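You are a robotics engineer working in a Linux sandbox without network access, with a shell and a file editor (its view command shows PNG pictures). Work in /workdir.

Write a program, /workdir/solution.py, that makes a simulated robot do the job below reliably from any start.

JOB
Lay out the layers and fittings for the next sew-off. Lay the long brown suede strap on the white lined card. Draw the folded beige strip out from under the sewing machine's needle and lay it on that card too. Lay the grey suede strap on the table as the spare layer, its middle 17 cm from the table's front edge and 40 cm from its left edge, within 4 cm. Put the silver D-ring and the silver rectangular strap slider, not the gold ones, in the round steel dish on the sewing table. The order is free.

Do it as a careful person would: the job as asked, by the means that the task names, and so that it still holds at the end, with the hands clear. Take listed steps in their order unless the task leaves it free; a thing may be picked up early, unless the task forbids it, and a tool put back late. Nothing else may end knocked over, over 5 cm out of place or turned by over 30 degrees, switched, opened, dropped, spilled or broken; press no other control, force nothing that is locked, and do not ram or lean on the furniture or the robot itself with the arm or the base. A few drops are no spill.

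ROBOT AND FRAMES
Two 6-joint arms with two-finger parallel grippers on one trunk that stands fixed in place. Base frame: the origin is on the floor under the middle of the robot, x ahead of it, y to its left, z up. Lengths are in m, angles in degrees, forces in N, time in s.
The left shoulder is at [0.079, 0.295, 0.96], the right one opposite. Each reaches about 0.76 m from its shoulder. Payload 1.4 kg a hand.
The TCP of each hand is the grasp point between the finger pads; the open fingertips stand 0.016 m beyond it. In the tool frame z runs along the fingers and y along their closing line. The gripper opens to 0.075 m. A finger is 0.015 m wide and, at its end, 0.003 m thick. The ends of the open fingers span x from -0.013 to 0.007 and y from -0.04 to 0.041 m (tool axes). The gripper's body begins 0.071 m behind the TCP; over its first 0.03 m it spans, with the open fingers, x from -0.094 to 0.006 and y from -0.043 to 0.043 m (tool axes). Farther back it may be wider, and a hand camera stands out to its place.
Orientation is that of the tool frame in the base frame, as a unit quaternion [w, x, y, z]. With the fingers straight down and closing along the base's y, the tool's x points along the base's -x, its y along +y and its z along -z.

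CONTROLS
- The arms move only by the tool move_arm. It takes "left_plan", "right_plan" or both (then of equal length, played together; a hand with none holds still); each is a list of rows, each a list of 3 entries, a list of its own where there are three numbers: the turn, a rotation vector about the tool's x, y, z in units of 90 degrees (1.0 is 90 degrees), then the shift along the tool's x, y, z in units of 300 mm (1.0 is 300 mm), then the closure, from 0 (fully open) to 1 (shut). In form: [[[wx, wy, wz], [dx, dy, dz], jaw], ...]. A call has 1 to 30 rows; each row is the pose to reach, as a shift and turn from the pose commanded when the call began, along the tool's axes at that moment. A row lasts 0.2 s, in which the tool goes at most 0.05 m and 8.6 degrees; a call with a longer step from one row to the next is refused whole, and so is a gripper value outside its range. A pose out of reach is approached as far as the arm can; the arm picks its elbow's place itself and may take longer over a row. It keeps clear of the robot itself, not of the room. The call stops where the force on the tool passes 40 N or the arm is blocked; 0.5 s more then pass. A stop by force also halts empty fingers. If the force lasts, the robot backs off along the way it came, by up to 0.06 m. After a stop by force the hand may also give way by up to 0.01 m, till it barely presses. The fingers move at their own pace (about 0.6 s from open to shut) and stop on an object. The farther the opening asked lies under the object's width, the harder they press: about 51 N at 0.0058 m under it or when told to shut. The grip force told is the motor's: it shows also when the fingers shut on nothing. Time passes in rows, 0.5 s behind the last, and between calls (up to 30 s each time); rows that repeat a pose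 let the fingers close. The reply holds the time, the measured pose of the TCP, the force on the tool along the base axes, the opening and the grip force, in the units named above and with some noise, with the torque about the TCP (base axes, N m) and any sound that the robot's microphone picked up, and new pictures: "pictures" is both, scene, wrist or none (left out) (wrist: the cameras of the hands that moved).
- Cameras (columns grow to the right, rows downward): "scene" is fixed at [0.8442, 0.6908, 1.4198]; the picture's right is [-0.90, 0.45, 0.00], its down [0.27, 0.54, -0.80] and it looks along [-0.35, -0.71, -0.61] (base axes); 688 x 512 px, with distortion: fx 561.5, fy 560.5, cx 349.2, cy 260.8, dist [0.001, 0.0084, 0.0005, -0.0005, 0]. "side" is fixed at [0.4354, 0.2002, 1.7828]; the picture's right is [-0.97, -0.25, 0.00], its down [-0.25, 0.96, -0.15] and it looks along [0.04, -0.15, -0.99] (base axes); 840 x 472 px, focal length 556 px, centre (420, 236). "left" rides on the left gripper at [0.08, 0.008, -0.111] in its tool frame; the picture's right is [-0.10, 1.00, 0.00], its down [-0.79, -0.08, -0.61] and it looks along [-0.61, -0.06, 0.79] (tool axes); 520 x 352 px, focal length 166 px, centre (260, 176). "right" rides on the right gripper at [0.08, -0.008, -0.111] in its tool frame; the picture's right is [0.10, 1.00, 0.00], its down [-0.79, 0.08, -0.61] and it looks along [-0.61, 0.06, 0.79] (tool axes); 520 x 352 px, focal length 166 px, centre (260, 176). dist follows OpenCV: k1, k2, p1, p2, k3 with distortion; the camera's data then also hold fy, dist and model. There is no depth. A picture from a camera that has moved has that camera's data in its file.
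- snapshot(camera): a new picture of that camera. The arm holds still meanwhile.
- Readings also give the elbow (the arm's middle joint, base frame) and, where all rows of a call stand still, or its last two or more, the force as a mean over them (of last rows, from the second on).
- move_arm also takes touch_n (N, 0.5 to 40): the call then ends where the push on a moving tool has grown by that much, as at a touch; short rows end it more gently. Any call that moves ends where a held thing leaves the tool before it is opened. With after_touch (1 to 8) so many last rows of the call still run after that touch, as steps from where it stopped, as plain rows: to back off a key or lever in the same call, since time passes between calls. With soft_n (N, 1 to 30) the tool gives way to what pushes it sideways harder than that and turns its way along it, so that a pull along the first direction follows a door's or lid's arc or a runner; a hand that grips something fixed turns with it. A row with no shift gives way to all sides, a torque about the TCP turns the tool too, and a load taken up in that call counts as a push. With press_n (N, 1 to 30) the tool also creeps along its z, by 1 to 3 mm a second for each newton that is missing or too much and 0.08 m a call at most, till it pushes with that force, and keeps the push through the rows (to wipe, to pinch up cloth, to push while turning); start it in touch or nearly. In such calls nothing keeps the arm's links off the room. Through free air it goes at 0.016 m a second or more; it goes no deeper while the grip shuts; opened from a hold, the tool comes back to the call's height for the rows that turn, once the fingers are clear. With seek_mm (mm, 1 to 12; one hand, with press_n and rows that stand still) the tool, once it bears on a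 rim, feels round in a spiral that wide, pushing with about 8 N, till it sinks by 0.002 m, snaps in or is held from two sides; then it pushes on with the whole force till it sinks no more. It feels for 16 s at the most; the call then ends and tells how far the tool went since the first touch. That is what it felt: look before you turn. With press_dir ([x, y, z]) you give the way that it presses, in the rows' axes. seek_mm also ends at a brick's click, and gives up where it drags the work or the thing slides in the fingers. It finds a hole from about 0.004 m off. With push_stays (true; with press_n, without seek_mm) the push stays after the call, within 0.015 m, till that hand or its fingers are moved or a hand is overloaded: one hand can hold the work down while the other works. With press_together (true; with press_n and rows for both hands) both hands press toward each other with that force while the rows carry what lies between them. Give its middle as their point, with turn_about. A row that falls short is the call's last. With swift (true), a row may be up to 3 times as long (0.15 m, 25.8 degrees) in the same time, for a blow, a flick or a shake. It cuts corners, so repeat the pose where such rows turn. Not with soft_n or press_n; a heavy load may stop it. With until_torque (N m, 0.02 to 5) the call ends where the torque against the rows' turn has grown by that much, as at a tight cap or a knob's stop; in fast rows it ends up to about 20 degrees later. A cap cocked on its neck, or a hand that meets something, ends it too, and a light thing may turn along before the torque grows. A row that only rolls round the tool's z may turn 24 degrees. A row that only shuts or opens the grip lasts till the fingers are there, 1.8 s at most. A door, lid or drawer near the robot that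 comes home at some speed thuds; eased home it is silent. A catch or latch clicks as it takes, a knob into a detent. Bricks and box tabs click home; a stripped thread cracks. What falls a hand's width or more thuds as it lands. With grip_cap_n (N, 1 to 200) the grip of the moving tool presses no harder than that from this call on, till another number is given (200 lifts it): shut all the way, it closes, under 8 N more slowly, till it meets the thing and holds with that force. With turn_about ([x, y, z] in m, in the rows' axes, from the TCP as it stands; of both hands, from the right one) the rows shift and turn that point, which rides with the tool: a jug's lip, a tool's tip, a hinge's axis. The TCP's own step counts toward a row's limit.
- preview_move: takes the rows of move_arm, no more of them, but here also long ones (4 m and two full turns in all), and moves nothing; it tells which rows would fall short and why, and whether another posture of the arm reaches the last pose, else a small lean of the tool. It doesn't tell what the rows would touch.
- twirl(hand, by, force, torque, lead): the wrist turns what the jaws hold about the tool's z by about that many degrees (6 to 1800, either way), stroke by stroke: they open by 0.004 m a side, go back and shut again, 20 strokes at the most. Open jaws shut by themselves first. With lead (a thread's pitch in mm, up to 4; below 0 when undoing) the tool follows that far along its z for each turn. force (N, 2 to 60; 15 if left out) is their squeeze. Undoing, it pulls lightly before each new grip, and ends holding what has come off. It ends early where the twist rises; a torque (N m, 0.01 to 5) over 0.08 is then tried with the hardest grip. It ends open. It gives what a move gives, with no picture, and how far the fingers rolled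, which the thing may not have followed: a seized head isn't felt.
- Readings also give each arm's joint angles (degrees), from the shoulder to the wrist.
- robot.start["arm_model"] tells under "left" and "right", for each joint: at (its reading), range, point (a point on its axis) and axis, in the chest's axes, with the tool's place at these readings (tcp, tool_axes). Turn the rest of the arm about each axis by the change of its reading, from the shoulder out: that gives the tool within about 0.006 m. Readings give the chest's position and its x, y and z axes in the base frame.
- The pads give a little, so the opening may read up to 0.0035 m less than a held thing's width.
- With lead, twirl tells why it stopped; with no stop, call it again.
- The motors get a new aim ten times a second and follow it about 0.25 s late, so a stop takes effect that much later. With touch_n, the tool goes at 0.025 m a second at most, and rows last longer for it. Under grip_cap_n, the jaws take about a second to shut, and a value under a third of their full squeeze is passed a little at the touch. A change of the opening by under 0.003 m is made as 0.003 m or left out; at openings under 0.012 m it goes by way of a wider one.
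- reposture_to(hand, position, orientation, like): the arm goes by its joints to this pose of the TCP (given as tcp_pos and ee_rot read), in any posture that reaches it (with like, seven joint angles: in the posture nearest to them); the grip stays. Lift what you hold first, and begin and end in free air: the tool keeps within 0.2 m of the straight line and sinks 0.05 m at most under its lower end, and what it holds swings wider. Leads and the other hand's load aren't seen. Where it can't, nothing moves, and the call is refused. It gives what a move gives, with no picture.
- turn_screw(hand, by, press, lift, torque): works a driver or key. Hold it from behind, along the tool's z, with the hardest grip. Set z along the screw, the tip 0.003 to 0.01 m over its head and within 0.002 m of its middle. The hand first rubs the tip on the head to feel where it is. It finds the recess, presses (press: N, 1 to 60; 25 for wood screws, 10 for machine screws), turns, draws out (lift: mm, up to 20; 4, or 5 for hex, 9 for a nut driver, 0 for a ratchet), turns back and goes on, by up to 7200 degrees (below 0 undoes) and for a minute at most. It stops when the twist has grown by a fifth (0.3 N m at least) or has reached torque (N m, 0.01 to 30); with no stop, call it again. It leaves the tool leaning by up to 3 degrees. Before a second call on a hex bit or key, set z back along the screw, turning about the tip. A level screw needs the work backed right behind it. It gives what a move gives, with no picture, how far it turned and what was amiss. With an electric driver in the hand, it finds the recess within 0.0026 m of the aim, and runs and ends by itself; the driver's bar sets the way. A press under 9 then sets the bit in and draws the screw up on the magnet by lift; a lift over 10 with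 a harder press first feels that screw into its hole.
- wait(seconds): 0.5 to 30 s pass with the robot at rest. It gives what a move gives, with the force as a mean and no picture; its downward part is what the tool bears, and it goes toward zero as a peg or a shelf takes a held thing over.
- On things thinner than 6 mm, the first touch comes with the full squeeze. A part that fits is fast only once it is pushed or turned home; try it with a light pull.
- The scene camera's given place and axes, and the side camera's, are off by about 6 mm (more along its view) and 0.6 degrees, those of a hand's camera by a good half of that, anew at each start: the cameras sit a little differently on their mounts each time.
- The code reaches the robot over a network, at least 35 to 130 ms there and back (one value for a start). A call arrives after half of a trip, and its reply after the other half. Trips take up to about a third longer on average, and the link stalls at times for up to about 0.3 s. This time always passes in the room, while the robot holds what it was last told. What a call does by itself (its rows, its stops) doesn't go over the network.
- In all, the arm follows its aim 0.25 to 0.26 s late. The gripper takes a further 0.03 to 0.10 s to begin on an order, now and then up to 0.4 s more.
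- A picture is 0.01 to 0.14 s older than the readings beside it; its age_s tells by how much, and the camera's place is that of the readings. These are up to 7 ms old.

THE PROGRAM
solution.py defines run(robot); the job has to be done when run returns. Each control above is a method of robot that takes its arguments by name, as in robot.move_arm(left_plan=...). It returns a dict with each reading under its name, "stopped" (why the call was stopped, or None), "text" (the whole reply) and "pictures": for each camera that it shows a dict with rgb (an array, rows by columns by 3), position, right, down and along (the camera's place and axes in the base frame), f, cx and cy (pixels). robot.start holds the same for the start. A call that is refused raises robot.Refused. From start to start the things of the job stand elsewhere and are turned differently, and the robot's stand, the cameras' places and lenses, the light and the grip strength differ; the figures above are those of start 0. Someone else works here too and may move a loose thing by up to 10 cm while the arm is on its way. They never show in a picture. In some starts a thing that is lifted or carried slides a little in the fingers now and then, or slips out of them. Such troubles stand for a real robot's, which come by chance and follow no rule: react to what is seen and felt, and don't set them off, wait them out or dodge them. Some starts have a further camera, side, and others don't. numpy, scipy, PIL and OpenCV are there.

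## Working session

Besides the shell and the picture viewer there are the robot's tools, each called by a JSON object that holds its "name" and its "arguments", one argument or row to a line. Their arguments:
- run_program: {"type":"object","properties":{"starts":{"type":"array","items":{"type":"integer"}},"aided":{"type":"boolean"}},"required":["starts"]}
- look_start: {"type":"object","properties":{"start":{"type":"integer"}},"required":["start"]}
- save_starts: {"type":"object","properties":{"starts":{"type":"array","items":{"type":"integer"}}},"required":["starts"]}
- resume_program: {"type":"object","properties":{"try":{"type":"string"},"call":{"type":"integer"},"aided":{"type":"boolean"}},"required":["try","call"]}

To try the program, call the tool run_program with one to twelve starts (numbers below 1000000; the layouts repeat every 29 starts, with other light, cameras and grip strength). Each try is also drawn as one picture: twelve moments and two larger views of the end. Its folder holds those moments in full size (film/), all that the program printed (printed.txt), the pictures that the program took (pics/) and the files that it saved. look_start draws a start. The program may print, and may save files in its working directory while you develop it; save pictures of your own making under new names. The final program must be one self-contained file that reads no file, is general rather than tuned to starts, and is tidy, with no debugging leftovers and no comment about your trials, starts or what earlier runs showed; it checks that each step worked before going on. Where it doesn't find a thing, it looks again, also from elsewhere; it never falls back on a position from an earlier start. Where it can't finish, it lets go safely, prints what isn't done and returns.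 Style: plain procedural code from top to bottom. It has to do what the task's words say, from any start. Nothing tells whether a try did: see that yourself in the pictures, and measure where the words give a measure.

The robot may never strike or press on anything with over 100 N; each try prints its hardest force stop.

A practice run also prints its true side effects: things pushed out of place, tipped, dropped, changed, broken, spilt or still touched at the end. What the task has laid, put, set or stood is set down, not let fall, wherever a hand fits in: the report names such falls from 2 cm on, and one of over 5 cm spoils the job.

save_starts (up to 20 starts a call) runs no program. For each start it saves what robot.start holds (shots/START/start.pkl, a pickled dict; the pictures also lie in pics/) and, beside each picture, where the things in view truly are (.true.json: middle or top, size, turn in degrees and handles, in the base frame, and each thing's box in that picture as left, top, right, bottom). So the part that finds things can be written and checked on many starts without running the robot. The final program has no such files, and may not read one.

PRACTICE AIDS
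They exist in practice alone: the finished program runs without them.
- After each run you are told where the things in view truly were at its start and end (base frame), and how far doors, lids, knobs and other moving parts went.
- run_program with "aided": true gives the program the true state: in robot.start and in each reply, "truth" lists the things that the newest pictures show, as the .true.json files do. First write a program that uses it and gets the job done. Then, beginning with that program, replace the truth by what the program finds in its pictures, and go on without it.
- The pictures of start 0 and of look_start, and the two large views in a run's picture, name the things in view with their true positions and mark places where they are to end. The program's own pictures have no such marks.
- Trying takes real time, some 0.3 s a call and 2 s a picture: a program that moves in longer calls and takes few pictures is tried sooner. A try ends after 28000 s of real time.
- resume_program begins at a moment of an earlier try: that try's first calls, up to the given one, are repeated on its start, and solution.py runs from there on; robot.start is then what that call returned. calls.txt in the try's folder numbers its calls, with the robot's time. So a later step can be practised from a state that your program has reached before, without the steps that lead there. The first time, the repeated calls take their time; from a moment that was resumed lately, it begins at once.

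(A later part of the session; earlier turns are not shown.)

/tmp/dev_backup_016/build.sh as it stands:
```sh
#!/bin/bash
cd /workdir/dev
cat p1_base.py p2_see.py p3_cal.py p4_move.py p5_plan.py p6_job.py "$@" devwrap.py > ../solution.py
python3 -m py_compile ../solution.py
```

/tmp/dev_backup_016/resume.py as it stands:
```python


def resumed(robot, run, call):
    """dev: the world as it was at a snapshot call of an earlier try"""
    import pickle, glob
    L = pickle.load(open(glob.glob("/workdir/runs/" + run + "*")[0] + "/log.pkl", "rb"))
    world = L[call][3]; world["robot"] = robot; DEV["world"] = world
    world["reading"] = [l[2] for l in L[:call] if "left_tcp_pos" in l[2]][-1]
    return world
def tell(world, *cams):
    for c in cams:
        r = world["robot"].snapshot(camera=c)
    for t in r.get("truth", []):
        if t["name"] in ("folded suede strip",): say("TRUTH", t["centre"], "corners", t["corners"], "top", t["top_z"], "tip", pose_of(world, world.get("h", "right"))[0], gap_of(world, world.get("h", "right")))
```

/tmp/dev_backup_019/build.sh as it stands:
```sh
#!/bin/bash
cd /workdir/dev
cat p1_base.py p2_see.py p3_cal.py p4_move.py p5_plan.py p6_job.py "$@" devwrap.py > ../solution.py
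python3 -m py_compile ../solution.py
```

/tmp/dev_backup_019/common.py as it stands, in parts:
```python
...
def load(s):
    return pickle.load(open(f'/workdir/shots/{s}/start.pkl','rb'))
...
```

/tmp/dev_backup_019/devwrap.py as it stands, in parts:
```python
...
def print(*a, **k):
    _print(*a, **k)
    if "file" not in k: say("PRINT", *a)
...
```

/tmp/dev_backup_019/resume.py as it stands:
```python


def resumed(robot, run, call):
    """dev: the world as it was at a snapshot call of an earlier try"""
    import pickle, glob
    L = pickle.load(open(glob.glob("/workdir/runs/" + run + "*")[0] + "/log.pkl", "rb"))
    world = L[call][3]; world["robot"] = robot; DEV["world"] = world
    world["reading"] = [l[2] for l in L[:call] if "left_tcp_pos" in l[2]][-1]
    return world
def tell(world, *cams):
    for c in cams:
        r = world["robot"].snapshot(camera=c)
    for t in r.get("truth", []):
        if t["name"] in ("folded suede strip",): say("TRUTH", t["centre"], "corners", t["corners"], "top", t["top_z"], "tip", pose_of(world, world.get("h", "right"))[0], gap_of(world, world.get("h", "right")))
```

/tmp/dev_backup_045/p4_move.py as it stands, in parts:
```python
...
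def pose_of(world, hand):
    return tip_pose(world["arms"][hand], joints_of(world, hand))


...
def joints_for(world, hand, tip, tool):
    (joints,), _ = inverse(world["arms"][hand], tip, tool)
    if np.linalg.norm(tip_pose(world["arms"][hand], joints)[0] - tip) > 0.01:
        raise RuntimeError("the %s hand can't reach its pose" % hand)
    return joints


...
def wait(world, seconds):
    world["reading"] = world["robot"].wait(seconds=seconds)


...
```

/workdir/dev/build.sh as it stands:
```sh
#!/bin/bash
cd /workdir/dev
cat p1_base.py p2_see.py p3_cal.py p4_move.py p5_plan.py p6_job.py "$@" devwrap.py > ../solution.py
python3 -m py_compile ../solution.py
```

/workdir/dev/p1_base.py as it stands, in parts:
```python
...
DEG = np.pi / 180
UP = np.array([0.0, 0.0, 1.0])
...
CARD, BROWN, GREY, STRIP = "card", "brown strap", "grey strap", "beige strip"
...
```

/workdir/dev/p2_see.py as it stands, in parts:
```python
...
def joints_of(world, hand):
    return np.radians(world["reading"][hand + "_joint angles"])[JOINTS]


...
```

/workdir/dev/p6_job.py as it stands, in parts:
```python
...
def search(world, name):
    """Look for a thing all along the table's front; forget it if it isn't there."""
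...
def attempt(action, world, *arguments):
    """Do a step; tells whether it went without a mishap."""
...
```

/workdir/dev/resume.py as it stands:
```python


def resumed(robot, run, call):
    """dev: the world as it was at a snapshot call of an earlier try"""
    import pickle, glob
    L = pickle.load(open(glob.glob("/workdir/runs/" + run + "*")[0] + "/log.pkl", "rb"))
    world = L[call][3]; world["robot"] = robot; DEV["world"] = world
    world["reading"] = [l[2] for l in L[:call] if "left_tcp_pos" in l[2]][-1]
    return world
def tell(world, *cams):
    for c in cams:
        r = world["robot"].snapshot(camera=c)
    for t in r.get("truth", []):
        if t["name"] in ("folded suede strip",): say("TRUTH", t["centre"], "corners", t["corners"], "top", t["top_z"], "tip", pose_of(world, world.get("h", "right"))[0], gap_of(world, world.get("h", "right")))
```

{"name": "run_program", "arguments": {
  "starts": [319,311,320,321,322,323],
  "aided": true
}}

```text
start 319: the program ran to its end; ended at 476 s after 292 calls; force stops 0; side effects: none; picture: runs/049_start319/film.png
truly, at the start (base frame, m): suede strap middle [0.5, 0.21, 0.761], its own corners [[0.424, 0.227, 0.763], [0.427, 0.182, 0.761], [0.576, 0.193, 0.761], [0.573, 0.238, 0.763]], 100% lying open; job card middle [0.551, 0.086, 0.76], turned -1.0 degrees; folded suede strip middle [0.752, -0.05, 0.83], its own corners [[0.807, -0.031, 0.859], [0.807, -0.069, 0.859], [0.805, -0.069, 0.861], [0.805, -0.032, 0.861]], 45% lying open; suede strap middle [0.481, 0.399, 0.761], its own corners [[0.408, 0.427, 0.763], [0.404, 0.382, 0.761], [0.553, 0.37, 0.761], [0.557, 0.415, 0.763]], 100% lying open; sewing table front top [0.46, -0.15, 0.76], turned -90.0 degrees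; D-ring middle [0.381, -0.021, 0.762], turned 131.0 degrees; fittings dish middle [0.466, -0.144, 0.781], turned 1.0 degrees; strap slider middle [0.467, 0.015, 0.762], turned 148.0 degrees; zigzag slider middle [0.701, -0.15, 1.001], slid to 0.0 (shut 0.0, open 0.036); thread tension dial middle [0.71, -0.088, 0.926], turned to -0.0 degrees (shut 0.0, open 240.0); doubled suede offcut middle [0.673, 0.225, 0.762], its own corners [[0.729, 0.252, 0.761], [0.733, 0.208, 0.761], [0.724, 0.209, 0.762], [0.719, 0.253, 0.762]], 55% lying open; stitch length dial middle [0.702, -0.272, 0.972], turned to 200.0 degrees (shut 0.0, open 250.0); doubled suede offcut middle [0.678, 0.295, 0.762], its own corners [[0.74, 0.332, 0.761], [0.75, 0.293, 0.761], [0.739, 0.287, 0.762], [0.731, 0.326, 0.762]], 56% lying open; doubled suede offcut middle [0.689, 0.149, 0.762], its own corners [[0.735, 0.198, 0.761], [0.754, 0.161, 0.761], [0.749, 0.155, 0.762], [0.73, 0.193, 0.762]], 55% lying open; reverse button middle [0.705, -0.272, 0.917], slid to -0.0 (shut 0.0, open 0.007); drop feed knob middle [0.693, -0.255, 0.832], turned to 0.0 degrees (shut 0.0, open 90.0)
truly, at the end (base frame, m): suede strap middle [0.548, 0.07, 0.767], its own corners [[0.473, 0.089, 0.767], [0.475, 0.044, 0.766], [0.624, 0.052, 0.762], [0.621, 0.096, 0.765]], 100% lying open; job card middle [0.552, 0.085, 0.76], turned -1.0 degrees; folded suede strip middle [0.554, 0.104, 0.774], its own corners [[0.615, 0.126, 0.787], [0.614, 0.089, 0.797], [0.614, 0.09, 0.799], [0.614, 0.127, 0.791]], 45% lying open; suede strap middle [0.496, 0.213, 0.767], its own corners [[0.421, 0.234, 0.761], [0.423, 0.189, 0.761], [0.571, 0.191, 0.771], [0.57, 0.236, 0.77]], 98% lying open; sewing table front top [0.46, -0.15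, 0.76], turned -90.0 degrees; D-ring middle [0.476, -0.118, 0.776], turned 22.0 degrees; fittings dish middle [0.466, -0.144, 0.781], turned 1.0 degrees; strap slider middle [0.472, -0.17, 0.776], turned 149.0 degrees
truly, parts that move: zigzag slider slides from 0 (shut) to 36 (open) mm: 0 at the start, 0 to 0 on the way, 0 at the end; thread tension dial turns from 0 (shut) to 240 (open) degrees: -0 at the start, -0 to -0 on the way, 0 at the end; stitch length dial turns from 0 (shut) to 250 (open) degrees: 200 at the start, 200 to 200 on the way, 200 at the end; reverse button slides from 0 (shut) to 7 (open) mm: -0 at the start, -0 to -0 on the way, -0 at the end; drop feed knob turns from 0 (shut) to 90 (open) degrees: 0 at the start, 0 to 0 on the way, 0 at the end; leather clip jaw turns from 0 (shut) to 28 (open) degrees: -0 at the start, -0 to -0 on the way, -0 at the end; slide plate slides from 0 (shut) to 50 (open) mm: 0 at the start, 0 to 0 on the way, 0 at the end; presser foot slides from 0 (shut) to 12 (open) mm: 11.4 at the start, 11.4 to 11.7 on the way, 11.7 at the end
Mishap: the fingers missed the D-ring.
All is laid out.

start 311: the program ran to its end; ended at 398 s after 265 calls; force stops 0; side effects: none; picture: runs/049_start311/film.png
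truly, at the start (base frame, m): suede strap middle [0.55, 0.21, 0.761], its own corners [[0.474, 0.227, 0.763], [0.477, 0.182, 0.761], [0.626, 0.193, 0.761], [0.623, 0.238, 0.763]], 100% lying open; job card middle [0.477, -0.046, 0.76], turned -22.0 degrees; folded suede strip middle [0.802, -0.05, 0.83], its own corners [[0.857, -0.031, 0.859], [0.857, -0.069, 0.859], [0.855, -0.069, 0.861], [0.855, -0.032, 0.861]], 45% lying open; suede strap middle [0.531, 0.399, 0.761], its own corners [[0.458, 0.427, 0.763], [0.454, 0.382, 0.761], [0.603, 0.37, 0.761], [0.607, 0.415, 0.763]], 100% lying open; sewing table front top [0.51, -0.15, 0.76], turned -90.0 degrees; D-ring middle [0.489, -0.23, 0.762], turned 123.0 degrees; fittings dish middle [0.509, -0.392, 0.781], turned -40.0 degrees; strap slider middle [0.527, -0.129, 0.762], turned 150.0 degrees; stitch length dial middle [0.752, -0.272, 0.972], turned to 200.0 degrees (shut 0.0, open 250.0); zigzag slider middle [0.751, -0.15, 1.001], slid to 0.0 (shut 0.0, open 0.036); reverse button middle [0.755, -0.272, 0.917], slid to -0.0 (shut 0.0, open 0.007); power switch middle [0.755, -0.282, 0.882], slid to 0.02 (shut 0.0, open 0.02); drop feed knob middle [0.743, -0.255, 0.832], turned to 0.0 degrees (shut 0.0, open 90.0)
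truly, at the end (base frame, m): suede strap middle [0.476, -0.065, 0.767], its own corners [[0.409, -0.026, 0.767], [0.399, -0.07, 0.766], [0.544, -0.103, 0.762], [0.553, -0.059, 0.765]], 100% lying open; job card middle [0.477, -0.046, 0.76], turned -22.0 degrees; folded suede strip middle [0.487, -0.029, 0.773], its own corners [[0.549, -0.027, 0.793], [0.537, -0.062, 0.8], [0.535, -0.063, 0.8], [0.547, -0.028, 0.793]], 46% lying open; suede strap middle [0.547, 0.217, 0.767], its own corners [[0.472, 0.238, 0.762], [0.473, 0.193, 0.761], [0.621, 0.195, 0.771], [0.621, 0.24, 0.769]], 100% lying open; sewing table front top [0.51, -0.15, 0.76], turned -90.0 degrees; D-ring middle [0.508, -0.367, 0.776], turned 119.0 degrees; fittings dish middle [0.509, -0.392, 0.781], turned -40.0 degrees; strap slider middle [0.508, -0.41, 0.776], turned 121.0 degrees
truly, parts that move: stitch length dial turns from 0 (shut) to 250 (open) degrees: 200 at the start, 200 to 200 on the way, 200 at the end; zigzag slider slides from 0 (shut) to 36 (open) mm: 0 at the start, 0 to 0 on the way, 0 at the end; reverse button slides from 0 (shut) to 7 (open) mm: -0 at the start, -0 to -0 on the way, -0 at the end; power switch slides from 0 (shut) to 20 (open) mm: 20 at the start, 20 to 20 on the way, 20 at the end; drop feed knob turns from 0 (shut) to 90 (open) degrees: 0 at the start, 0 to 0 on the way, 0 at the end; leather clip jaw turns from 0 (shut) to 28 (open) degrees: -0 at the start, -0 to -0 on the way, -0 at the end; slide plate slides from 0 (shut) to 50 (open) mm: 0 at the start, 0 to 0 on the way, 0 at the end; thread tension dial turns from 0 (shut) to 240 (open) degrees: -0 at the start, -0 to -0 on the way, 0 at the end
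All is laid out.

start 320: the program ran to its end; ended at 363 s after 243 calls; force stops 0; side effects: none; picture: runs/049_start320/film.png
truly, at the start (base frame, m): suede strap middle [0.5, 0.21, 0.761], its own corners [[0.424, 0.227, 0.763], [0.427, 0.182, 0.761], [0.576, 0.193, 0.761], [0.573, 0.238, 0.763]], 100% lying open; job card middle [0.461, 0.071, 0.76], turned -52.0 degrees; folded suede strip middle [0.752, -0.05, 0.83], its own corners [[0.807, -0.031, 0.859], [0.807, -0.069, 0.859], [0.805, -0.069, 0.861], [0.805, -0.032, 0.861]], 45% lying open; suede strap middle [0.481, 0.399, 0.761], its own corners [[0.408, 0.427, 0.763], [0.404, 0.382, 0.761], [0.553, 0.37, 0.761], [0.557, 0.415, 0.763]], 100% lying open; sewing table front top [0.46, -0.15, 0.76], turned -90.0 degrees; D-ring middle [0.507, -0.076, 0.762], turned -89.0 degrees; fittings dish middle [0.531, -0.426, 0.781], turned -161.0 degrees; strap slider middle [0.556, -0.268, 0.762], turned -37.0 degrees; zigzag slider middle [0.701, -0.15, 1.001], slid to 0.0 (shut 0.0, open 0.036); stitch length dial middle [0.702, -0.272, 0.972], turned to 200.0 degrees (shut 0.0, open 250.0); thread tension dial middle [0.71, -0.088, 0.926], turned to -0.0 degrees (shut 0.0, open 240.0); reverse button middle [0.705, -0.272, 0.917], slid to -0.0 (shut 0.0, open 0.007); drop feed knob middle [0.693, -0.255, 0.832], turned to 0.0 degrees (shut 0.0, open 90.0); power switch middle [0.705, -0.282, 0.882], slid to 0.02 (shut 0.0, open 0.02); bobbin winder latch middle [0.729, -0.274, 1.051], slid to 0.0 (shut 0.0, open 0.008)
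truly, at the end (base frame, m): suede strap middle [0.454, 0.051, 0.768], its own corners [[0.41, 0.115, 0.763], [0.382, 0.079, 0.761], [0.5, -0.011, 0.766], [0.527, 0.025, 0.769]], 100% lying open; job card middle [0.464, 0.069, 0.76], turned -53.0 degrees; folded suede strip middle [0.476, 0.078, 0.774], its own corners [[0.527, 0.052, 0.8], [0.498, 0.029, 0.808], [0.501, 0.032, 0.811], [0.529, 0.056, 0.802]], 44% lying open; suede strap middle [0.489, 0.214, 0.775], its own corners [[0.425, 0.24, 0.794], [0.424, 0.196, 0.8], [0.559, 0.19, 0.781], [0.56, 0.234, 0.781]], 89% lying open; sewing table front top [0.46, -0.15, 0.76], turned -90.0 degrees; D-ring middle [0.528, -0.402, 0.776], turned -100.0 degrees; fittings dish middle [0.531, -0.426, 0.781], turned -161.0 degrees; strap slider middle [0.531, -0.447, 0.776], turned -40.0 degrees; stitch length dial middle [0.702, -0.272, 0.972], turned to 200.0 degrees (shut 0.0, open 250.0)
truly, parts that move: zigzag slider slides from 0 (shut) to 36 (open) mm: 0 at the start, 0 to 0 on the way, 0 at the end; stitch length dial turns from 0 (shut) to 250 (open) degrees: 200 at the start, 200 to 200 on the way, 200 at the end; thread tension dial turns from 0 (shut) to 240 (open) degrees: -0 at the start, -0 to -0 on the way, 0 at the end; reverse button slides from 0 (shut) to 7 (open) mm: -0 at the start, -0 to -0 on the way, -0 at the end; drop feed knob turns from 0 (shut) to 90 (open) degrees: 0 at the start, 0 to 0 on the way, 0 at the end; power switch slides from 0 (shut) to 20 (open) mm: 20 at the start, 20 to 20 on the way, 20 at the end; bobbin winder latch slides from 0 (shut) to 8 (open) mm: 0 at the start, 0 to 0 on the way, 0 at the end; leather clip jaw turns from 0 (shut) to 28 (open) degrees: -0 at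 the start, -0 to -0 on the way, -0 at the end
All is laid out.

start 321: the program ran to its end; ended at 365 s after 241 calls; force stops 0; side effects: none; picture: runs/049_start321/film.png
truly, at the start (base frame, m): suede strap middle [0.55, 0.21, 0.761], its own corners [[0.474, 0.227, 0.763], [0.477, 0.182, 0.761], [0.626, 0.193, 0.761], [0.623, 0.238, 0.763]], 100% lying open; job card middle [0.621, 0.034, 0.76], turned -164.0 degrees; folded suede strip middle [0.802, -0.05, 0.83], its own corners [[0.857, -0.031, 0.859], [0.857, -0.069, 0.859], [0.855, -0.069, 0.861], [0.855, -0.032, 0.861]], 45% lying open; suede strap middle [0.531, 0.399, 0.761], its own corners [[0.458, 0.427, 0.763], [0.454, 0.382, 0.761], [0.603, 0.37, 0.761], [0.607, 0.415, 0.763]], 100% lying open; sewing table front top [0.51, -0.15, 0.76], turned -90.0 degrees; D-ring middle [0.41, -0.103, 0.762], turned -141.0 degrees; fittings dish middle [0.506, -0.243, 0.781], turned -89.0 degrees; strap slider middle [0.486, 0.089, 0.762], turned 118.0 degrees
truly, at the end (base frame, m): suede strap middle [0.623, 0.009, 0.767], its own corners [[0.546, -0.002, 0.769], [0.564, -0.042, 0.766], [0.699, 0.021, 0.761], [0.679, 0.062, 0.764]], 100% lying open; job card middle [0.62, 0.035, 0.76], turned -164.0 degrees; folded suede strip middle [0.613, 0.046, 0.773], its own corners [[0.659, 0.082, 0.798], [0.668, 0.047, 0.805], [0.667, 0.044, 0.807], [0.659, 0.08, 0.801]], 43% lying open; suede strap middle [0.551, 0.216, 0.764], its own corners [[0.477, 0.238, 0.763], [0.477, 0.193, 0.765], [0.626, 0.194, 0.763], [0.626, 0.239, 0.764]], 100% lying open; sewing table front top [0.51, -0.15, 0.76], turned -90.0 degrees; D-ring middle [0.508, -0.221, 0.776], turned -141.0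 degrees; fittings dish middle [0.506, -0.243, 0.781], turned -89.0 degrees; strap slider middle [0.503, -0.266, 0.776], turned 131.0 degrees
truly, parts that move: leather clip jaw turns from 0 (shut) to 28 (open) degrees: -0 at the start, -0 to -0 on the way, -0 at the end; slide plate slides from 0 (shut) to 50 (open) mm: 0 at the start, 0 to 0 on the way, 0 at the end; thread tension dial turns from 0 (shut) to 240 (open) degrees: -0 at the start, -0 to -0 on the way, 0 at the end; presser foot thumb screw turns from 0 (shut) to 90 (open) degrees: 0 at the start, 0 to 0 on the way, 0 at the end; presser foot slides from 0 (shut) to 12 (open) mm: 11.4 at the start, 11.4 to 11.7 on the way, 11.7 at the end; thread take-up lever turns from -25 (shut) to 60 (open) degrees: 0 at the start, 0 to 0 on the way, 0 at the end; zigzag slider slides from 0 (shut) to 36 (open) mm: 0 at the start, 0 to 0 on the way, 0 at the end; needle bar slides from -24 (shut) to 10 (open) mm: -0 at the start, -0 to -0 on the way, -0 at the end
All is laid out.

start 322: the program ran to its end; ended at 366 s after 243 calls; force stops 0; side effects: none; picture: runs/049_start322/film.png
truly, at the start (base frame, m): suede strap middle [0.45, 0.21, 0.761], its own corners [[0.374, 0.227, 0.763], [0.377, 0.182, 0.761], [0.526, 0.193, 0.761], [0.523, 0.238, 0.763]], 100% lying open; job card middle [0.425, -0.006, 0.76], turned -53.0 degrees; folded suede strip middle [0.702, -0.05, 0.83], its own corners [[0.757, -0.031, 0.859], [0.757, -0.069, 0.859], [0.755, -0.069, 0.861], [0.755, -0.032, 0.861]], 45% lying open; suede strap middle [0.431, 0.399, 0.761], its own corners [[0.358, 0.427, 0.763], [0.354, 0.382, 0.761], [0.503, 0.37, 0.761], [0.507, 0.415, 0.763]], 100% lying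 open; sewing table front top [0.41, -0.15, 0.76], turned -90.0 degrees; D-ring middle [0.344, -0.162, 0.762], turned -164.0 degrees; fittings dish middle [0.488, -0.346, 0.781], turned 83.0 degrees; strap slider middle [0.429, -0.225, 0.762], turned -70.0 degrees; zigzag slider middle [0.651, -0.15, 1.001], slid to 0.0 (shut 0.0, open 0.036); stitch length dial middle [0.652, -0.272, 0.972], turned to 200.0 degrees (shut 0.0, open 250.0); thread tension dial middle [0.66, -0.088, 0.926], turned to -0.0 degrees (shut 0.0, open 240.0); reverse button middle [0.655, -0.272, 0.917], slid to -0.0 (shut 0.0, open 0.007); bobbin winder latch middle [0.679, -0.274, 1.051], slid to 0.0 (shut 0.0, open 0.008); power switch middle [0.655, -0.282, 0.882], slid to 0.02 (shut 0.0, open 0.02); drop feed knob middle [0.643, -0.255, 0.832], turned to 0.0 degrees (shut 0.0, open 90.0); sewing machine middle [0.705, -0.154, 0.925], turned -90.0 degrees
truly, at the end (base frame, m): suede strap middle [0.405, -0.013, 0.767], its own corners [[0.407, 0.064, 0.761], [0.364, 0.053, 0.761], [0.403, -0.091, 0.767], [0.446, -0.079, 0.77]], 100% lying open; job card middle [0.424, -0.006, 0.76], turned -54.0 degrees; folded suede strip middle [0.439, -0.002, 0.773], its own corners [[0.391, 0.04, 0.793], [0.421, 0.061, 0.785], [0.425, 0.062, 0.787], [0.394, 0.041, 0.794]], 47% lying open; suede strap middle [0.447, 0.218, 0.767], its own corners [[0.373, 0.239, 0.762], [0.374, 0.194, 0.761], [0.522, 0.196, 0.77], [0.521, 0.241, 0.769]], 99% lying open; sewing table front top [0.41, -0.15, 0.76], turned -90.0 degrees; D-ring middle [0.488, -0.324, 0.776], turned -161.0 degrees; fittings dish middle [0.488, -0.346, 0.781], turned 83.0 degrees; strap slider middle [0.488, -0.366, 0.776], turned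 -71.0 degrees; stitch length dial middle [0.652, -0.272, 0.972], turned to 200.0 degrees (shut 0.0, open 250.0); reverse button middle [0.655, -0.272, 0.917], slid to -0.0 (shut 0.0, open 0.007); suede brush middle [0.6, -0.65, 0.776], turned -10.0 degrees; speed pedal middle [0.658, -0.51, 0.793], turned to -0.0 degrees (shut 0.0, open 10.0); hand wheel middle [0.7, -0.343, 0.99], turned to -0.1 degrees (shut 0.0, open 360.0); power switch middle [0.655, -0.282, 0.882], slid to 0.02 (shut 0.0, open 0.02); bobbin winder latch middle [0.679, -0.274, 1.051], slid to 0.0 (shut 0.0, open 0.008); foot control middle [0.66, -0.51, 0.771], turned -90.0 degrees
truly, parts that move: zigzag slider slides from 0 (shut) to 36 (open) mm: 0 at the start, 0 to 0 on the way, 0 at the end; stitch length dial turns from 0 (shut) to 250 (open) degrees: 200 at the start, 200 to 200 on the way, 200 at the end; thread tension dial turns from 0 (shut) to 240 (open) degrees: -0 at the start, -0 to -0 on the way, 0 at the end; reverse button slides from 0 (shut) to 7 (open) mm: -0 at the start, -0 to -0 on the way, -0 at the end; bobbin winder latch slides from 0 (shut) to 8 (open) mm: 0 at the start, 0 to 0 on the way, 0 at the end; power switch slides from 0 (shut) to 20 (open) mm: 20 at the start, 20 to 20 on the way, 20 at the end; drop feed knob turns from 0 (shut) to 90 (open) degrees: 0 at the start, 0 to 0 on the way, 0 at the end; hand wheel turns from 0 (shut) to 360 (open) degrees: -0 at the start, -0.1 to -0 on the way, -0.1 at the end
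All is laid out.

start 323: the program ran to its end; ended at 379 s after 253 calls; force stops 0; side effects: none; picture: runs/049_start323/film.png
truly, at the start (base frame, m): suede strap middle [0.55, 0.26, 0.761], its own corners [[0.474, 0.277, 0.763], [0.477, 0.232, 0.761], [0.626, 0.243, 0.761], [0.623, 0.288, 0.763]], 100% lying open; job card middle [0.605, 0.054, 0.76], turned 111.0 degrees; folded suede strip middle [0.802, 0.0, 0.83], its own corners [[0.857, 0.019, 0.859], [0.857, -0.019, 0.859], [0.855, -0.019, 0.861], [0.855, 0.018, 0.861]], 45% lying open; suede strap middle [0.531, 0.449, 0.761], its own corners [[0.458, 0.477, 0.763], [0.454, 0.432, 0.761], [0.603, 0.42, 0.761], [0.607, 0.465, 0.763]], 100% lying open; sewing table front top [0.51, -0.1, 0.76], turned -90.0 degrees; D-ring middle [0.395, -0.188, 0.762], turned -82.0 degrees; fittings dish middle [0.582, -0.149, 0.781], turned -3.0 degrees; strap slider middle [0.51, -0.043, 0.762], turned 164.0 degrees
truly, at the end (base frame, m): suede strap middle [0.635, 0.054, 0.767], its own corners [[0.641, 0.131, 0.763], [0.597, 0.121, 0.761], [0.632, -0.024, 0.764], [0.675, -0.013, 0.769]], 100% lying open; job card middle [0.607, 0.054, 0.76], turned 111.0 degrees; folded suede strip middle [0.595, 0.052, 0.778], its own corners [[0.635, 0.001, 0.794], [0.601, -0.013, 0.789], [0.592, -0.004, 0.818], [0.628, 0.006, 0.812]], 52% lying open; suede strap middle [0.544, 0.263, 0.764], its own corners [[0.47, 0.285, 0.762], [0.47, 0.24, 0.761], [0.619, 0.24, 0.766], [0.619, 0.285, 0.766]], 100% lying open; sewing table front top [0.51, -0.1, 0.76], turned -90.0 degrees; D-ring middle [0.583, -0.125, 0.776], turned -84.0 degrees; fittings dish middle [0.582, -0.149, 0.781], turned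 -3.0 degrees; strap slider middle [0.585, -0.169, 0.776], turned 170.0 degrees
truly, parts that move: slide plate slides from 0 (shut) to 50 (open) mm: 0 at the start, 0 to 0 on the way, 0 at the end; leather clip jaw turns from 0 (shut) to 28 (open) degrees: -0 at the start, -0 to -0 on the way, -0 at the end; presser foot thumb screw turns from 0 (shut) to 90 (open) degrees: 0 at the start, 0 to 0 on the way, 0 at the end; thread tension dial turns from 0 (shut) to 240 (open) degrees: -0 at the start, -0 to -0 on the way, 0 at the end; presser foot slides from 0 (shut) to 12 (open) mm: 11.4 at the start, 11.4 to 11.7 on the way, 11.7 at the end; zigzag slider slides from 0 (shut) to 36 (open) mm: 0 at the start, 0 to 0 on the way, 0 at the end; foot pressure knob turns from 0 (shut) to 180 (open) degrees: 90 at the start, 90 to 90 on the way, 90 at the end; drop feed knob turns from 0 (shut) to 90 (open) degrees: 0 at the start, 0 to 0 on the way, 0 at the end
All is laid out.
```

```bash
cd /workdir/runs; for d in 049_*; do echo $d; grep -E "rides|STOP|SHORT" $d/say.txt | cut -c1-100; done; grep -A14 "===== D-ring" 049_start319/say.txt | cut -c1-140 | head -40; grep -A14 "===== grey" 049_start320/say.txt | cut -c1-140
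```

```text
049_start311
144   rides brown strap [0.82 0.3 ] [1208  541]
177   rides grey strap [0.31 0.1 ] [811 627]
235   rides beige strip [0.62 0.3 ] [819 680]
049_start319
172   rides brown strap [0.61 0.26] [988 670]
206   rides grey strap [0.32 0.19] [910 750]
261   rides beige strip [0.45 0.03] [504 518]
049_start320
148   rides brown strap [0.63 0.4 ] [929 655]
180   rides grey strap [0.29 0.17] [721 788]
236   rides beige strip [0.64 0.33] [803 847]
049_start321
145   rides brown strap [0.89 0.2 ] [1261  284]
178   rides grey strap [0.39 0.16] [863 650]
233   rides beige strip [0.81 0.39] [1131  881]
049_start322
145   rides brown strap [0.57 0.42] [969 679]
179   rides grey strap [0.32 0.21] [820 825]
234   rides beige strip [0.62 0.39] [532 826]
049_start323
148   rides brown strap [0.74 0.21] [1372  427]
182   rides grey strap [0.33 0.18] [710 702]
246   rides beige strip [0.35 0.25] [ 397 1051]
36 ===== D-ring
36 pinch D-ring right cost 0.2 tilt 5 offset -0.000
39   find right dish (array([ 0.468, -0.144, -0.079]), 0.69)
39   find right strap slider (array([0.461, 0.017, 2.591]), 0.74)
39   find right D-ring (array([ 0.374, -0.019,  2.198]), 0.87)
39 pinch D-ring right cost 0.0 tilt 5 offset -0.000
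47 touch [0.0007 0.0012 0.0035] 2 0.015
49 gap 0.0 36.6 [0.001  0.0019 0.0035]
49 PRINT Mishap: the fingers missed the D-ring.
56   find right D-ring (array([0.397, 0.036, 2.382]), 0.96)
59   find right D-ring (array([0.394, 0.037, 2.382]), 0.85)
62   find right D-ring (array([0.396, 0.035, 2.382]), 0.9)
62 ===== D-ring
62 pinch D-ring left cost 0.6 tilt 29 offset -0.000
66   find left dish (array([ 0.468, -0.144, -0.079]), 0.24)
67   find scene dish (array([ 0.468, -0.144, -0.079]), np.float64(0.92))
67   find left strap slider (array([0.464, 0.019, 2.591]), 0.82)
67   find left D-ring (array([0.397, 0.039, 2.408]), 0.93)
67 pinch D-ring left cost 0.4 tilt 29 offset -0.000
74 touch [-0.0015  0.0015  0.0072] 2 0.016
76 gap 0.03 50.8 [-0.0014  0.0025  0.0078]
78   find side dish (array([ 0.468, -0.144, -0.079]), np.float64(0.88))
78 lay cost 0.2 tilt 29 heading 290
81   find left dish (array([ 0.468, -0.144, -0.079]), np.float64(0.82))
91 touch [ 0.0021 -0.0023  0.0084] 2 0.014
92 release 0.03 [ 0.0012 -0.0004  0.0112]
98   find right dish (array([ 0.468, -0.144, -0.079]), np.float64(0.82))
150 ===== grey strap
150 pinch grey strap left cost 0.2 tilt 5 offset 0.000
154   find left grey strap (array([ 0.482,  0.395, -0.079]), 0.93)
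154 pinch grey strap left cost 0.0 tilt 5 offset 0.000
161 touch [0.0017 0.0001 0.002 ] 1 0.009
162 gap 0.0035 51.2 [0.0073 0.0011 0.004 ]
163 lay cost 0.0 tilt 5 heading 0
172 touch [0.0002 0.0006 0.0017] 1 0.012
174 release 0.0033 [-0.002   0.0008  0.007 ]
180   rides grey strap [0.29 0.17] [721 788]
182   find scene grey strap (array([ 0.489,  0.208, -0.   ]), 0.77)
182 ===== beige strip
182 pinch beige strip left cost 0.4 tilt 67 offset -0.049
191 touch [ 0.0018 -0.0014  0.0008] 1 0.017
193 gap 0.0367 5.6 [ 0.0038 -0.0032  0.0035]
```

```bash
cd /workdir/dev; cat > xb.py <<'EOF'


exec(open("/workdir/dev/resume.py").read())
def run(robot):
    world = resumed(robot, "049_start319", 169)
    world["reading"] = robot.wait(seconds=0.5)
    world["jaw"]["left"] = 1.0
    say(world["command"]["left"] / DEG, joints_of(world, "left") / DEG)
    world["command"]["left"] = joints_for(world, "left", pose_of(world, "left")[0] + 0.004 * UP, pose_of(world, "left")[1])
    attempt(let_go, world, BROWN, "left", 0.046, 0.07)
    print(open("say.txt").read()[-600:])
EOF
python3 - <<'EOF'
import pickle
L=pickle.load(open('/workdir/runs/049_start319/log.pkl','rb'))
for i in range(163,174): print(i,L[i][0],L[i][1].get('camera'),L[i][3] is not None)
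EOF
./build.sh xb.py
cat > t_bow.py <<'EOF'
import pickle,glob,re,sys,numpy as np
for d in sorted(sum([glob.glob('/workdir/runs/%s_*'%r) for r in sys.argv[1:]],[])):
    try: L=pickle.load(open(d+'/log.pkl','rb'))
    except Exception: continue
    last={}
    for l in L:
        for t in l[2].get('truth',[]):
            if t['name']=='suede strap' : last[len([k for k in t if 0])]=t; last.setdefault('all',[]).append(t)
    if not last: continue
    say=open(d+'/say.txt').read()
    m=re.search(r'===== grey strap(.*?)=====',say,re.S)
    if not m: continue
    s=m.group(1)
    goal=[t for t in L[0][2]['truth'] if t['name']=='suede strap']
    w=[l[3] for l in L if l[3]][-1]
    g=[t for t in last['all'] if np.linalg.norm(np.array(t['centre'][:2])-w['grey strap'][:2])<0.03][-1]
    f=lambda p:(re.findall(p,s) or ['-'])
    print(d[-12:], 'top %2d'%(1000*(max(c[2] for c in g['corners'])-.76)), f(r'pinch grey strap (\w).*tilt (\S+) offset (\S+)')[-1], 'touch',f(r'touch \[.* (\S+) *\] (\d+ \S+)'), 'gap',f(r'gap (\S+) (\S+) \[ *(\S+) +\S+ +(\S+) *\]')[0], 'rel',f(r'release (\S+)')[0], 'laytilt',f(r'lay cost \S+ tilt (\S+)')[0])
EOF
python3 t_bow.py 03[5-9] 04[0-3] 049 | tr -d "'(),[]" | sort -k3 -n | awk '{print}' | cut -c1-170
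```

```text
163 move_arm None False
164 move_arm None False
165 move_arm None False
166 move_arm None False
167 wait None False
168 snapshot left True
169 move_arm None False
170 wait None False
171 snapshot left True
172 move_arm None False
173 snapshot scene True
039_start253 top  5 l 10 0.000 touch 0.0038 2 0.016 0.0037 2 0.019 gap 0.0067 10.3 0.0061 0.0051 rel 0.0067 laytilt 10
043_start263 top  5 l 5 0.000 touch 0.0044 2 0.013 0.0046 2 0.015 gap 0.0065 13.7 0.0033 0.0061 rel 0.0065 laytilt 5
049_start321 top  5 l 5 0.000 touch 0.0036 2 0.017 0.0029 2 0.018 gap 0.0062 9.8 0.0023 0.0035 rel 0.0061 laytilt 5
038_start236 top  6 l 5 0.000 touch 0.0041 2 0.018 0.0047 2 0.02 gap 0.0047 59.8 0.0046 0.0062 rel 0.0046 laytilt 5
039_start236 top  6 l 5 0.000 touch 0.004 2 0.015 0.0041 2 0.019 gap 0.0046 59.8 0.0023 0.0054 rel 0.0046 laytilt 5
040_start265 top  6 l 5 0.000 touch 0.0037 2 0.017 0.0038 2 0.024 gap 0.0062 17.1 0.0024 0.0047 rel 0.0062 laytilt 5
042_start254 top  6 l 5 0.000 touch 0.0026 2 0.016 0.0025 2 0.028 gap 0.0048 57.3 0.0032 0.0037 rel 0.0047 laytilt 5
049_start323 top  6 l 5 0.000 touch 0.0053 2 0.015 0.0054 2 0.02 gap 0.0062 16.6 0.0034 0.0068 rel 0.0062 laytilt 5
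038_start274 top  7 l 10 0.000 touch 0.003 2 0.017 0.0029 2 0.018 gap 0.0043 46.2 0.0061 0.0047 rel 0.003 laytilt 10
040_start244 top  7 l 5 0.000 touch 0.002 1 0.014 0.0035 2 0.013 gap 0.0048 51.9 0.0017 0.0031 rel 0.0046 laytilt 5
042_start251 top  7 l 5 0.000 touch 0.002 2 0.014 0.0017 2 0.022 gap 0.0048 54.2 0.0052 0.0032 rel 0.0048 laytilt 5
042_start252 top  7 l 5 0.000 touch 0.0025 2 0.015 0.0036 2 0.014 gap 0.0048 53.1 0.0035 0.0034 rel 0.0048 laytilt 5
043_start259 top  7 l 5 0.000 touch 0.0016 2 0.014 0.0018 1 0.022 gap 0.0048 46.5 0.0031 0.0022 rel 0.0048 laytilt 5
039_start294 top  8 l 5 0.000 touch 0.004 2 0.019 0.0042 2 0.019 gap 0.0046 59.5 0.0024 0.0054 rel 0.0046 laytilt 5
040_start247 top  8 l 5 0.000 touch 0.0032 2 0.016 0.0051 2 0.015 gap 0.0046 50.2 0.0047 0.0036 rel 0.0044 laytilt 5
040_start248 top  8 l 5 0.000 touch 0.0029 2 0.017 0.0046 2 0.01 gap 0.0046 50.7 0.0043 0.0043 rel 0.0046 laytilt 5
043_start257 top  8 l 5 0.000 touch 0.0028 2 0.016 0.0027 2 0.018 gap 0.0048 50.4 0.005 0.0044 rel 0.0048 laytilt 5
043_start258 top  8 l 5 0.000 touch 0.0036 2 0.016 0.002 2 0.022 gap 0.0066 8.7 0.0024 0.0043 rel 0.0062 laytilt 5
043_start269 top  9 l 5 0.000 touch 0.0014 1 0.014 0.0016 1 0.017 gap 0.0044 51.1 0.0031 0.0025 rel 0.0044 laytilt 5
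038_start265 top 10 l 5 0.000 touch 0.0045 2 0.016 0.0041 2 0.014 gap 0.0029 60.1 0.0027 0.0052 rel 0.0029 laytilt 5
039_start242 top 10 l 5 0.000 touch 0.0025 2 0.019 0.0022 2 0.017 gap 0.005 8.3 0.0035 0.002 rel 0.0045 laytilt 5
040_start243 top 10 l 5 0.000 touch 0.0021 2 0.019 0.0027 2 0.013 gap 0.0027 57.0 0.0043 0.0032 rel 0.0027 laytilt 5
042_start250 top 10 l 5 0.000 touch 0.0046 2 0.018 0.0035 2 0.019 gap 0.0053 6.8 0.0039 0.0044 rel 0.0026 laytilt 5
042_start255 top 10 l 5 0.000 touch 0.0025 2 0.016 0.0024 2 0.017 gap 0.0052 10.2 0.0022 0.0027 rel 0.005 laytilt 5
042_start268 top 10 l -5 0.000 touch 0.0047 2 0.014 -0.0004 1 0.01 gap 0.0027 54.3 -0.0009 0.0043 rel 0.0027 laytilt -5
043_start260 top 10 l 5 0.000 touch 0.0042 2 0.017 0.003 2 0.018 gap 0.0038 13.9 0.0036 0.0037 rel 0.0035 laytilt 5
043_start266 top 10 l 5 0.000 touch 0.0015 2 0.014 0.0017 2 0.017 gap 0.0029 54.9 0.0015 0.0017 rel 0.0029 laytilt 5
043_start267 top 10 l 5 0.000 touch 0.0038 2 0.016 0.0035 2 0.018 gap 0.0041 9.0 0.0037 0.0034 rel 0.0037 laytilt 5
049_start322 top 10 l 5 0.000 touch 0.0032 2 0.014 0.0018 2 0.017 gap 0.003 49.2 0.0026 0.0027 rel 0.0026 laytilt 5
038_start238 top 11 l 5 0.000 touch 0.0039 2 0.017 0.0042 2 0.019 gap 0.0038 12.9 0.003 0.0034 rel 0.0034 laytilt 5
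038_start249 top 11 l 5 0.000 touch 0.0041 2 0.019 0.004 2 0.014 gap 0.0029 53.9 0.0043 0.0045 rel 0.0029 laytilt 5
038_start262 top 11 l 5 0.000 touch 0.0033 2 0.016 0.0015 1 0.021 gap 0.0073 5.5 0.0014 0.0035 rel 0.0028 laytilt 5
039_start265 top 11 l 5 0.000 touch 0.0042 2 0.018 0.004 2 0.014 gap 0.0036 11.3 0.0032 0.0045 rel 0.0036 laytilt 5
039_start271 top 11 l 5 0.000 touch 0.0012 1 0.014 0.0011 1 0.011 gap 0.0034 23.0 0.0018 0.0007 rel 0.0033 laytilt 5
040_start241 top 11 l 5 0.000 touch 0.003 2 0.015 0.0021 2 0.017 gap 0.0027 52.3 0.0038 0.0025 rel 0.0027 laytilt 5
042_start256 top 11 l 5 0.000 touch 0.0019 1 0.009 0.0022 2 0.017 gap 0.0036 11.1 0.0031 0.002 rel 0.0036 laytilt 5
043_start261 top 11 l 5 0.000 touch 0.0029 2 0.015 0.0027 2 0.013 gap 0.0067 6.9 0.004 0.0028 rel 0.0028 laytilt 5
043_start264 top 11 l 5 0.000 touch 0.0026 2 0.014 0.0018 2 0.017 gap 0.0034 18.2 0.0046 0.0029 rel 0.0031 laytilt 5
049_start311 top 11 l 10 0.000 touch 0.0027 2 0.016 0.0035 2 0.019 gap 0.0028 50.2 0.0037 0.0027 rel 0.0028 laytilt 10
049_start319 top 11 l 5 0.000 touch 0.0026 2 0.015 0.0023 2 0.017 gap 0.003 50.3 0.0023 0.0027 rel 0.0026 laytilt 5
049_start320 top 40 l 5 0.000 touch 0.002 1 0.009 0.0017 1 0.012 gap 0.0035 51.2 0.0073 0.004 rel 0.0033 laytilt 5
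```

{"name": "resume_program", "arguments": {
  "try": "045_start319",
  "call": 136
}}

```text
start 319: the program ran to its end; ended at 226 s after 0 calls; force stops 0; side effects: suede brown is still touched; picture: runs/050_start319/film.png
truly, at the start (base frame, m): suede strap middle [0.5, 0.21, 0.761], its own corners [[0.424, 0.227, 0.763], [0.427, 0.182, 0.761], [0.576, 0.193, 0.761], [0.573, 0.238, 0.763]], 100% lying open; job card middle [0.551, 0.086, 0.76], turned -1.0 degrees; folded suede strip middle [0.752, -0.05, 0.83], its own corners [[0.807, -0.031, 0.859], [0.807, -0.069, 0.859], [0.805, -0.069, 0.861], [0.805, -0.032, 0.861]], 45% lying open; suede strap middle [0.481, 0.399, 0.761], its own corners [[0.408, 0.427, 0.763], [0.404, 0.382, 0.761], [0.553, 0.37, 0.761], [0.557, 0.415, 0.763]], 100% lying open; sewing table front top [0.46, -0.15, 0.76], turned -90.0 degrees; D-ring middle [0.381, -0.021, 0.762], turned 131.0 degrees; fittings dish middle [0.466, -0.144, 0.781], turned 1.0 degrees; strap slider middle [0.467, 0.015, 0.762], turned 148.0 degrees; zigzag slider middle [0.701, -0.15, 1.001], slid to 0.0 (shut 0.0, open 0.036); thread tension dial middle [0.71, -0.088, 0.926], turned to -0.0 degrees (shut 0.0, open 240.0); doubled suede offcut middle [0.673, 0.225, 0.762], its own corners [[0.729, 0.252, 0.761], [0.733, 0.208, 0.761], [0.724, 0.209, 0.762], [0.719, 0.253, 0.762]], 55% lying open; stitch length dial middle [0.702, -0.272, 0.972], turned to 200.0 degrees (shut 0.0, open 250.0); doubled suede offcut middle [0.678, 0.295, 0.762], its own corners [[0.74, 0.332, 0.761], [0.75, 0.293, 0.761], [0.739, 0.287, 0.762], [0.731, 0.326, 0.762]], 56% lying open; doubled suede offcut middle [0.689, 0.149, 0.762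], its own corners [[0.735, 0.198, 0.761], [0.754, 0.161, 0.761], [0.749, 0.155, 0.762], [0.73, 0.193, 0.762]], 55% lying open; reverse button middle [0.705, -0.272, 0.917], slid to -0.0 (shut 0.0, open 0.007); drop feed knob middle [0.693, -0.255, 0.832], turned to 0.0 degrees (shut 0.0, open 90.0)
truly, at the end (base frame, m): suede strap middle [0.553, 0.071, 0.779], its own corners [[0.483, 0.091, 0.768], [0.483, 0.048, 0.775], [0.621, 0.051, 0.763], [0.62, 0.094, 0.765]], 68% lying open; job card middle [0.552, 0.086, 0.76], turned -1.0 degrees; folded suede strip middle [0.752, -0.05, 0.83], its own corners [[0.807, -0.031, 0.859], [0.807, -0.069, 0.859], [0.805, -0.069, 0.861], [0.805, -0.032, 0.861]], 45% lying open; suede strap middle [0.481, 0.399, 0.761], its own corners [[0.408, 0.427, 0.763], [0.404, 0.382, 0.761], [0.553, 0.37, 0.761], [0.557, 0.415, 0.763]], 100% lying open; sewing table front top [0.46, -0.15, 0.76], turned -90.0 degrees; D-ring middle [0.469, -0.12, 0.776], turned 126.0 degrees; fittings dish middle [0.466, -0.144, 0.781], turned 1.0 degrees; strap slider middle [0.467, -0.17, 0.776], turned 149.0 degrees; doubled suede offcut middle [0.689, 0.149, 0.762], its own corners [[0.735, 0.198, 0.761], [0.754, 0.161, 0.761], [0.749, 0.155, 0.762], [0.73, 0.193, 0.762]], 55% lying open; doubled suede offcut middle [0.673, 0.225, 0.762], its own corners [[0.729, 0.252, 0.761], [0.733, 0.208, 0.761], [0.724, 0.209, 0.762], [0.719, 0.253, 0.762]], 55% lying open; slide plate middle [0.749, -0.005, 0.821], slid to 0.0 (shut 0.0, open 0.05); presser foot middle [0.759, -0.048, 0.863], slid to 0.0114 (shut 0.0, open 0.012); doubled suede offcut middle [0.678, 0.295, 0.762], its own corners [[0.74, 0.332, 0.761], [0.75, 0.293, 0.761], [0.739, 0.287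, 0.762], [0.731, 0.326, 0.762]], 56% lying open; thread tension dial middle [0.71, -0.088, 0.926], turned to -0.0 degrees (shut 0.0, open 240.0); presser foot lever middle [0.804, -0.049, 0.933], turned to 81.1 degrees (shut 0.0, open 85.0); leather clip jaw middle [0.862, 0.197, 0.775], turned to -0.0 degrees (shut 0.0, open 28.0)
truly, parts that move: zigzag slider slides from 0 (shut) to 36 (open) mm: 0 at the start, 0 to 0 on the way, 0 at the end; thread tension dial turns from 0 (shut) to 240 (open) degrees: -0 at the start, -0 to -0 on the way, -0 at the end; stitch length dial turns from 0 (shut) to 250 (open) degrees: 200 at the start, 200 to 200 on the way, 200 at the end; reverse button slides from 0 (shut) to 7 (open) mm: -0 at the start, -0 to -0 on the way, -0 at the end; drop feed knob turns from 0 (shut) to 90 (open) degrees: 0 at the start, 0 to 0 on the way, 0 at the end; slide plate slides from 0 (shut) to 50 (open) mm: 0 at the start, 0 to 0 on the way, 0 at the end; presser foot slides from 0 (shut) to 12 (open) mm: 11.4 at the start, 11.4 to 11.4 on the way, 11.4 at the end; presser foot lever turns from 0 (shut) to 85 (open) degrees: 81.1 at the start, 81.1 to 81.1 on the way, 81.1 at the end
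Traceback (most recent call last):
  File "solution.py", line 1530, in run
    _run(_Spy(robot))
    ~~~~^^^^^^^^^^^^^
  File "solution.py", line 1495, in run
    world = resumed(robot, "049_start319", 169)
  File "<string>", line 7, in resumed
TypeError: 'NoneType' object does not support item assignment
```

```bash
cd /workdir/dev; sed -i 's/319", 169/319", 168/' xb.py; ./build.sh xb.py
```

```text
(no output)
```

{"name": "resume_program", "arguments": {
  "try": "045_start319",
  "call": 136
}}

```text
start 319: the program ran to its end; ended at 247 s after 17 calls; force stops 0; side effects: none; picture: runs/051_start319/film.png
truly, at the start (base frame, m): suede strap middle [0.5, 0.21, 0.761], its own corners [[0.424, 0.227, 0.763], [0.427, 0.182, 0.761], [0.576, 0.193, 0.761], [0.573, 0.238, 0.763]], 100% lying open; job card middle [0.551, 0.086, 0.76], turned -1.0 degrees; folded suede strip middle [0.752, -0.05, 0.83], its own corners [[0.807, -0.031, 0.859], [0.807, -0.069, 0.859], [0.805, -0.069, 0.861], [0.805, -0.032, 0.861]], 45% lying open; suede strap middle [0.481, 0.399, 0.761], its own corners [[0.408, 0.427, 0.763], [0.404, 0.382, 0.761], [0.553, 0.37, 0.761], [0.557, 0.415, 0.763]], 100% lying open; sewing table front top [0.46, -0.15, 0.76], turned -90.0 degrees; D-ring middle [0.381, -0.021, 0.762], turned 131.0 degrees; fittings dish middle [0.466, -0.144, 0.781], turned 1.0 degrees; strap slider middle [0.467, 0.015, 0.762], turned 148.0 degrees; zigzag slider middle [0.701, -0.15, 1.001], slid to 0.0 (shut 0.0, open 0.036); thread tension dial middle [0.71, -0.088, 0.926], turned to -0.0 degrees (shut 0.0, open 240.0); doubled suede offcut middle [0.673, 0.225, 0.762], its own corners [[0.729, 0.252, 0.761], [0.733, 0.208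, 0.761], [0.724, 0.209, 0.762], [0.719, 0.253, 0.762]], 55% lying open; stitch length dial middle [0.702, -0.272, 0.972], turned to 200.0 degrees (shut 0.0, open 250.0); doubled suede offcut middle [0.678, 0.295, 0.762], its own corners [[0.74, 0.332, 0.761], [0.75, 0.293, 0.761], [0.739, 0.287, 0.762], [0.731, 0.326, 0.762]], 56% lying open; doubled suede offcut middle [0.689, 0.149, 0.762], its own corners [[0.735, 0.198, 0.761], [0.754, 0.161, 0.761], [0.749, 0.155, 0.762], [0.73, 0.193, 0.762]], 55% lying open; reverse button middle [0.705, -0.272, 0.917], slid to -0.0 (shut 0.0, open 0.007); drop feed knob middle [0.693, -0.255, 0.832], turned to 0.0 degrees (shut 0.0, open 90.0)
truly, at the end (base frame, m): suede strap middle [0.547, 0.069, 0.765], its own corners [[0.473, 0.095, 0.762], [0.471, 0.05, 0.761], [0.621, 0.044, 0.764], [0.622, 0.089, 0.769]], 100% lying open; job card middle [0.551, 0.087, 0.76], turned -1.0 degrees; folded suede strip middle [0.752, -0.05, 0.83], its own corners [[0.807, -0.031, 0.859], [0.807, -0.069, 0.859], [0.805, -0.069, 0.861], [0.805, -0.032, 0.861]], 45% lying open; suede strap middle [0.481, 0.399, 0.761], its own corners [[0.408, 0.427, 0.763], [0.404, 0.382, 0.761], [0.553, 0.37, 0.761], [0.557, 0.415, 0.763]], 100% lying open; sewing table front top [0.46, -0.15, 0.76], turned -90.0 degrees; D-ring middle [0.469, -0.12, 0.776], turned 126.0 degrees; fittings dish middle [0.466, -0.144, 0.781], turned 1.0 degrees; strap slider middle [0.467, -0.17, 0.776], turned 149.0 degrees; doubled suede offcut middle [0.689, 0.149, 0.762], its own corners [[0.735, 0.198, 0.761], [0.754, 0.161, 0.761], [0.749, 0.155, 0.762], [0.73, 0.193, 0.762]], 55% lying open; doubled suede offcut middle [0.673, 0.225, 0.762], its own corners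 [[0.729, 0.252, 0.761], [0.733, 0.208, 0.761], [0.724, 0.209, 0.762], [0.719, 0.253, 0.762]], 55% lying open; slide plate middle [0.749, -0.005, 0.821], slid to 0.0 (shut 0.0, open 0.05); thread tension dial middle [0.71, -0.088, 0.926], turned to -0.0 degrees (shut 0.0, open 240.0); presser foot middle [0.759, -0.048, 0.863], slid to 0.0114 (shut 0.0, open 0.012); doubled suede offcut middle [0.678, 0.295, 0.762], its own corners [[0.74, 0.332, 0.761], [0.75, 0.293, 0.761], [0.739, 0.287, 0.762], [0.731, 0.326, 0.762]], 56% lying open; presser foot lever middle [0.804, -0.049, 0.933], turned to 81.1 degrees (shut 0.0, open 85.0); zigzag slider middle [0.701, -0.15, 1.001], slid to 0.0 (shut 0.0, open 0.036)
truly, parts that move: zigzag slider slides from 0 (shut) to 36 (open) mm: 0 at the start, 0 to 0 on the way, 0 at the end; thread tension dial turns from 0 (shut) to 240 (open) degrees: -0 at the start, -0 to -0 on the way, -0 at the end; stitch length dial turns from 0 (shut) to 250 (open) degrees: 200 at the start, 200 to 200 on the way, 200 at the end; reverse button slides from 0 (shut) to 7 (open) mm: -0 at the start, -0 to -0 on the way, -0 at the end; drop feed knob turns from 0 (shut) to 90 (open) degrees: 0 at the start, 0 to 0 on the way, 0 at the end; slide plate slides from 0 (shut) to 50 (open) mm: 0 at the start, 0 to 0 on the way, 0 at the end; presser foot slides from 0 (shut) to 12 (open) mm: 11.4 at the start, 11.4 to 11.4 on the way, 11.4 at the end; presser foot lever turns from 0 (shut) to 85 (open) degrees: 81.1 at the start, 81.1 to 81.1 on the way, 81.1 at the end
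2 [25.3712 70.4207 38.0263 57.8943 96.9312 25.475 ] [25.4 71.2 34.9 59.6 96.9 25.4]
8   rides brown strap [0.44 0.7 ] [989 934]
18   rides brown strap [0.65 0.37] [1160  738]
```

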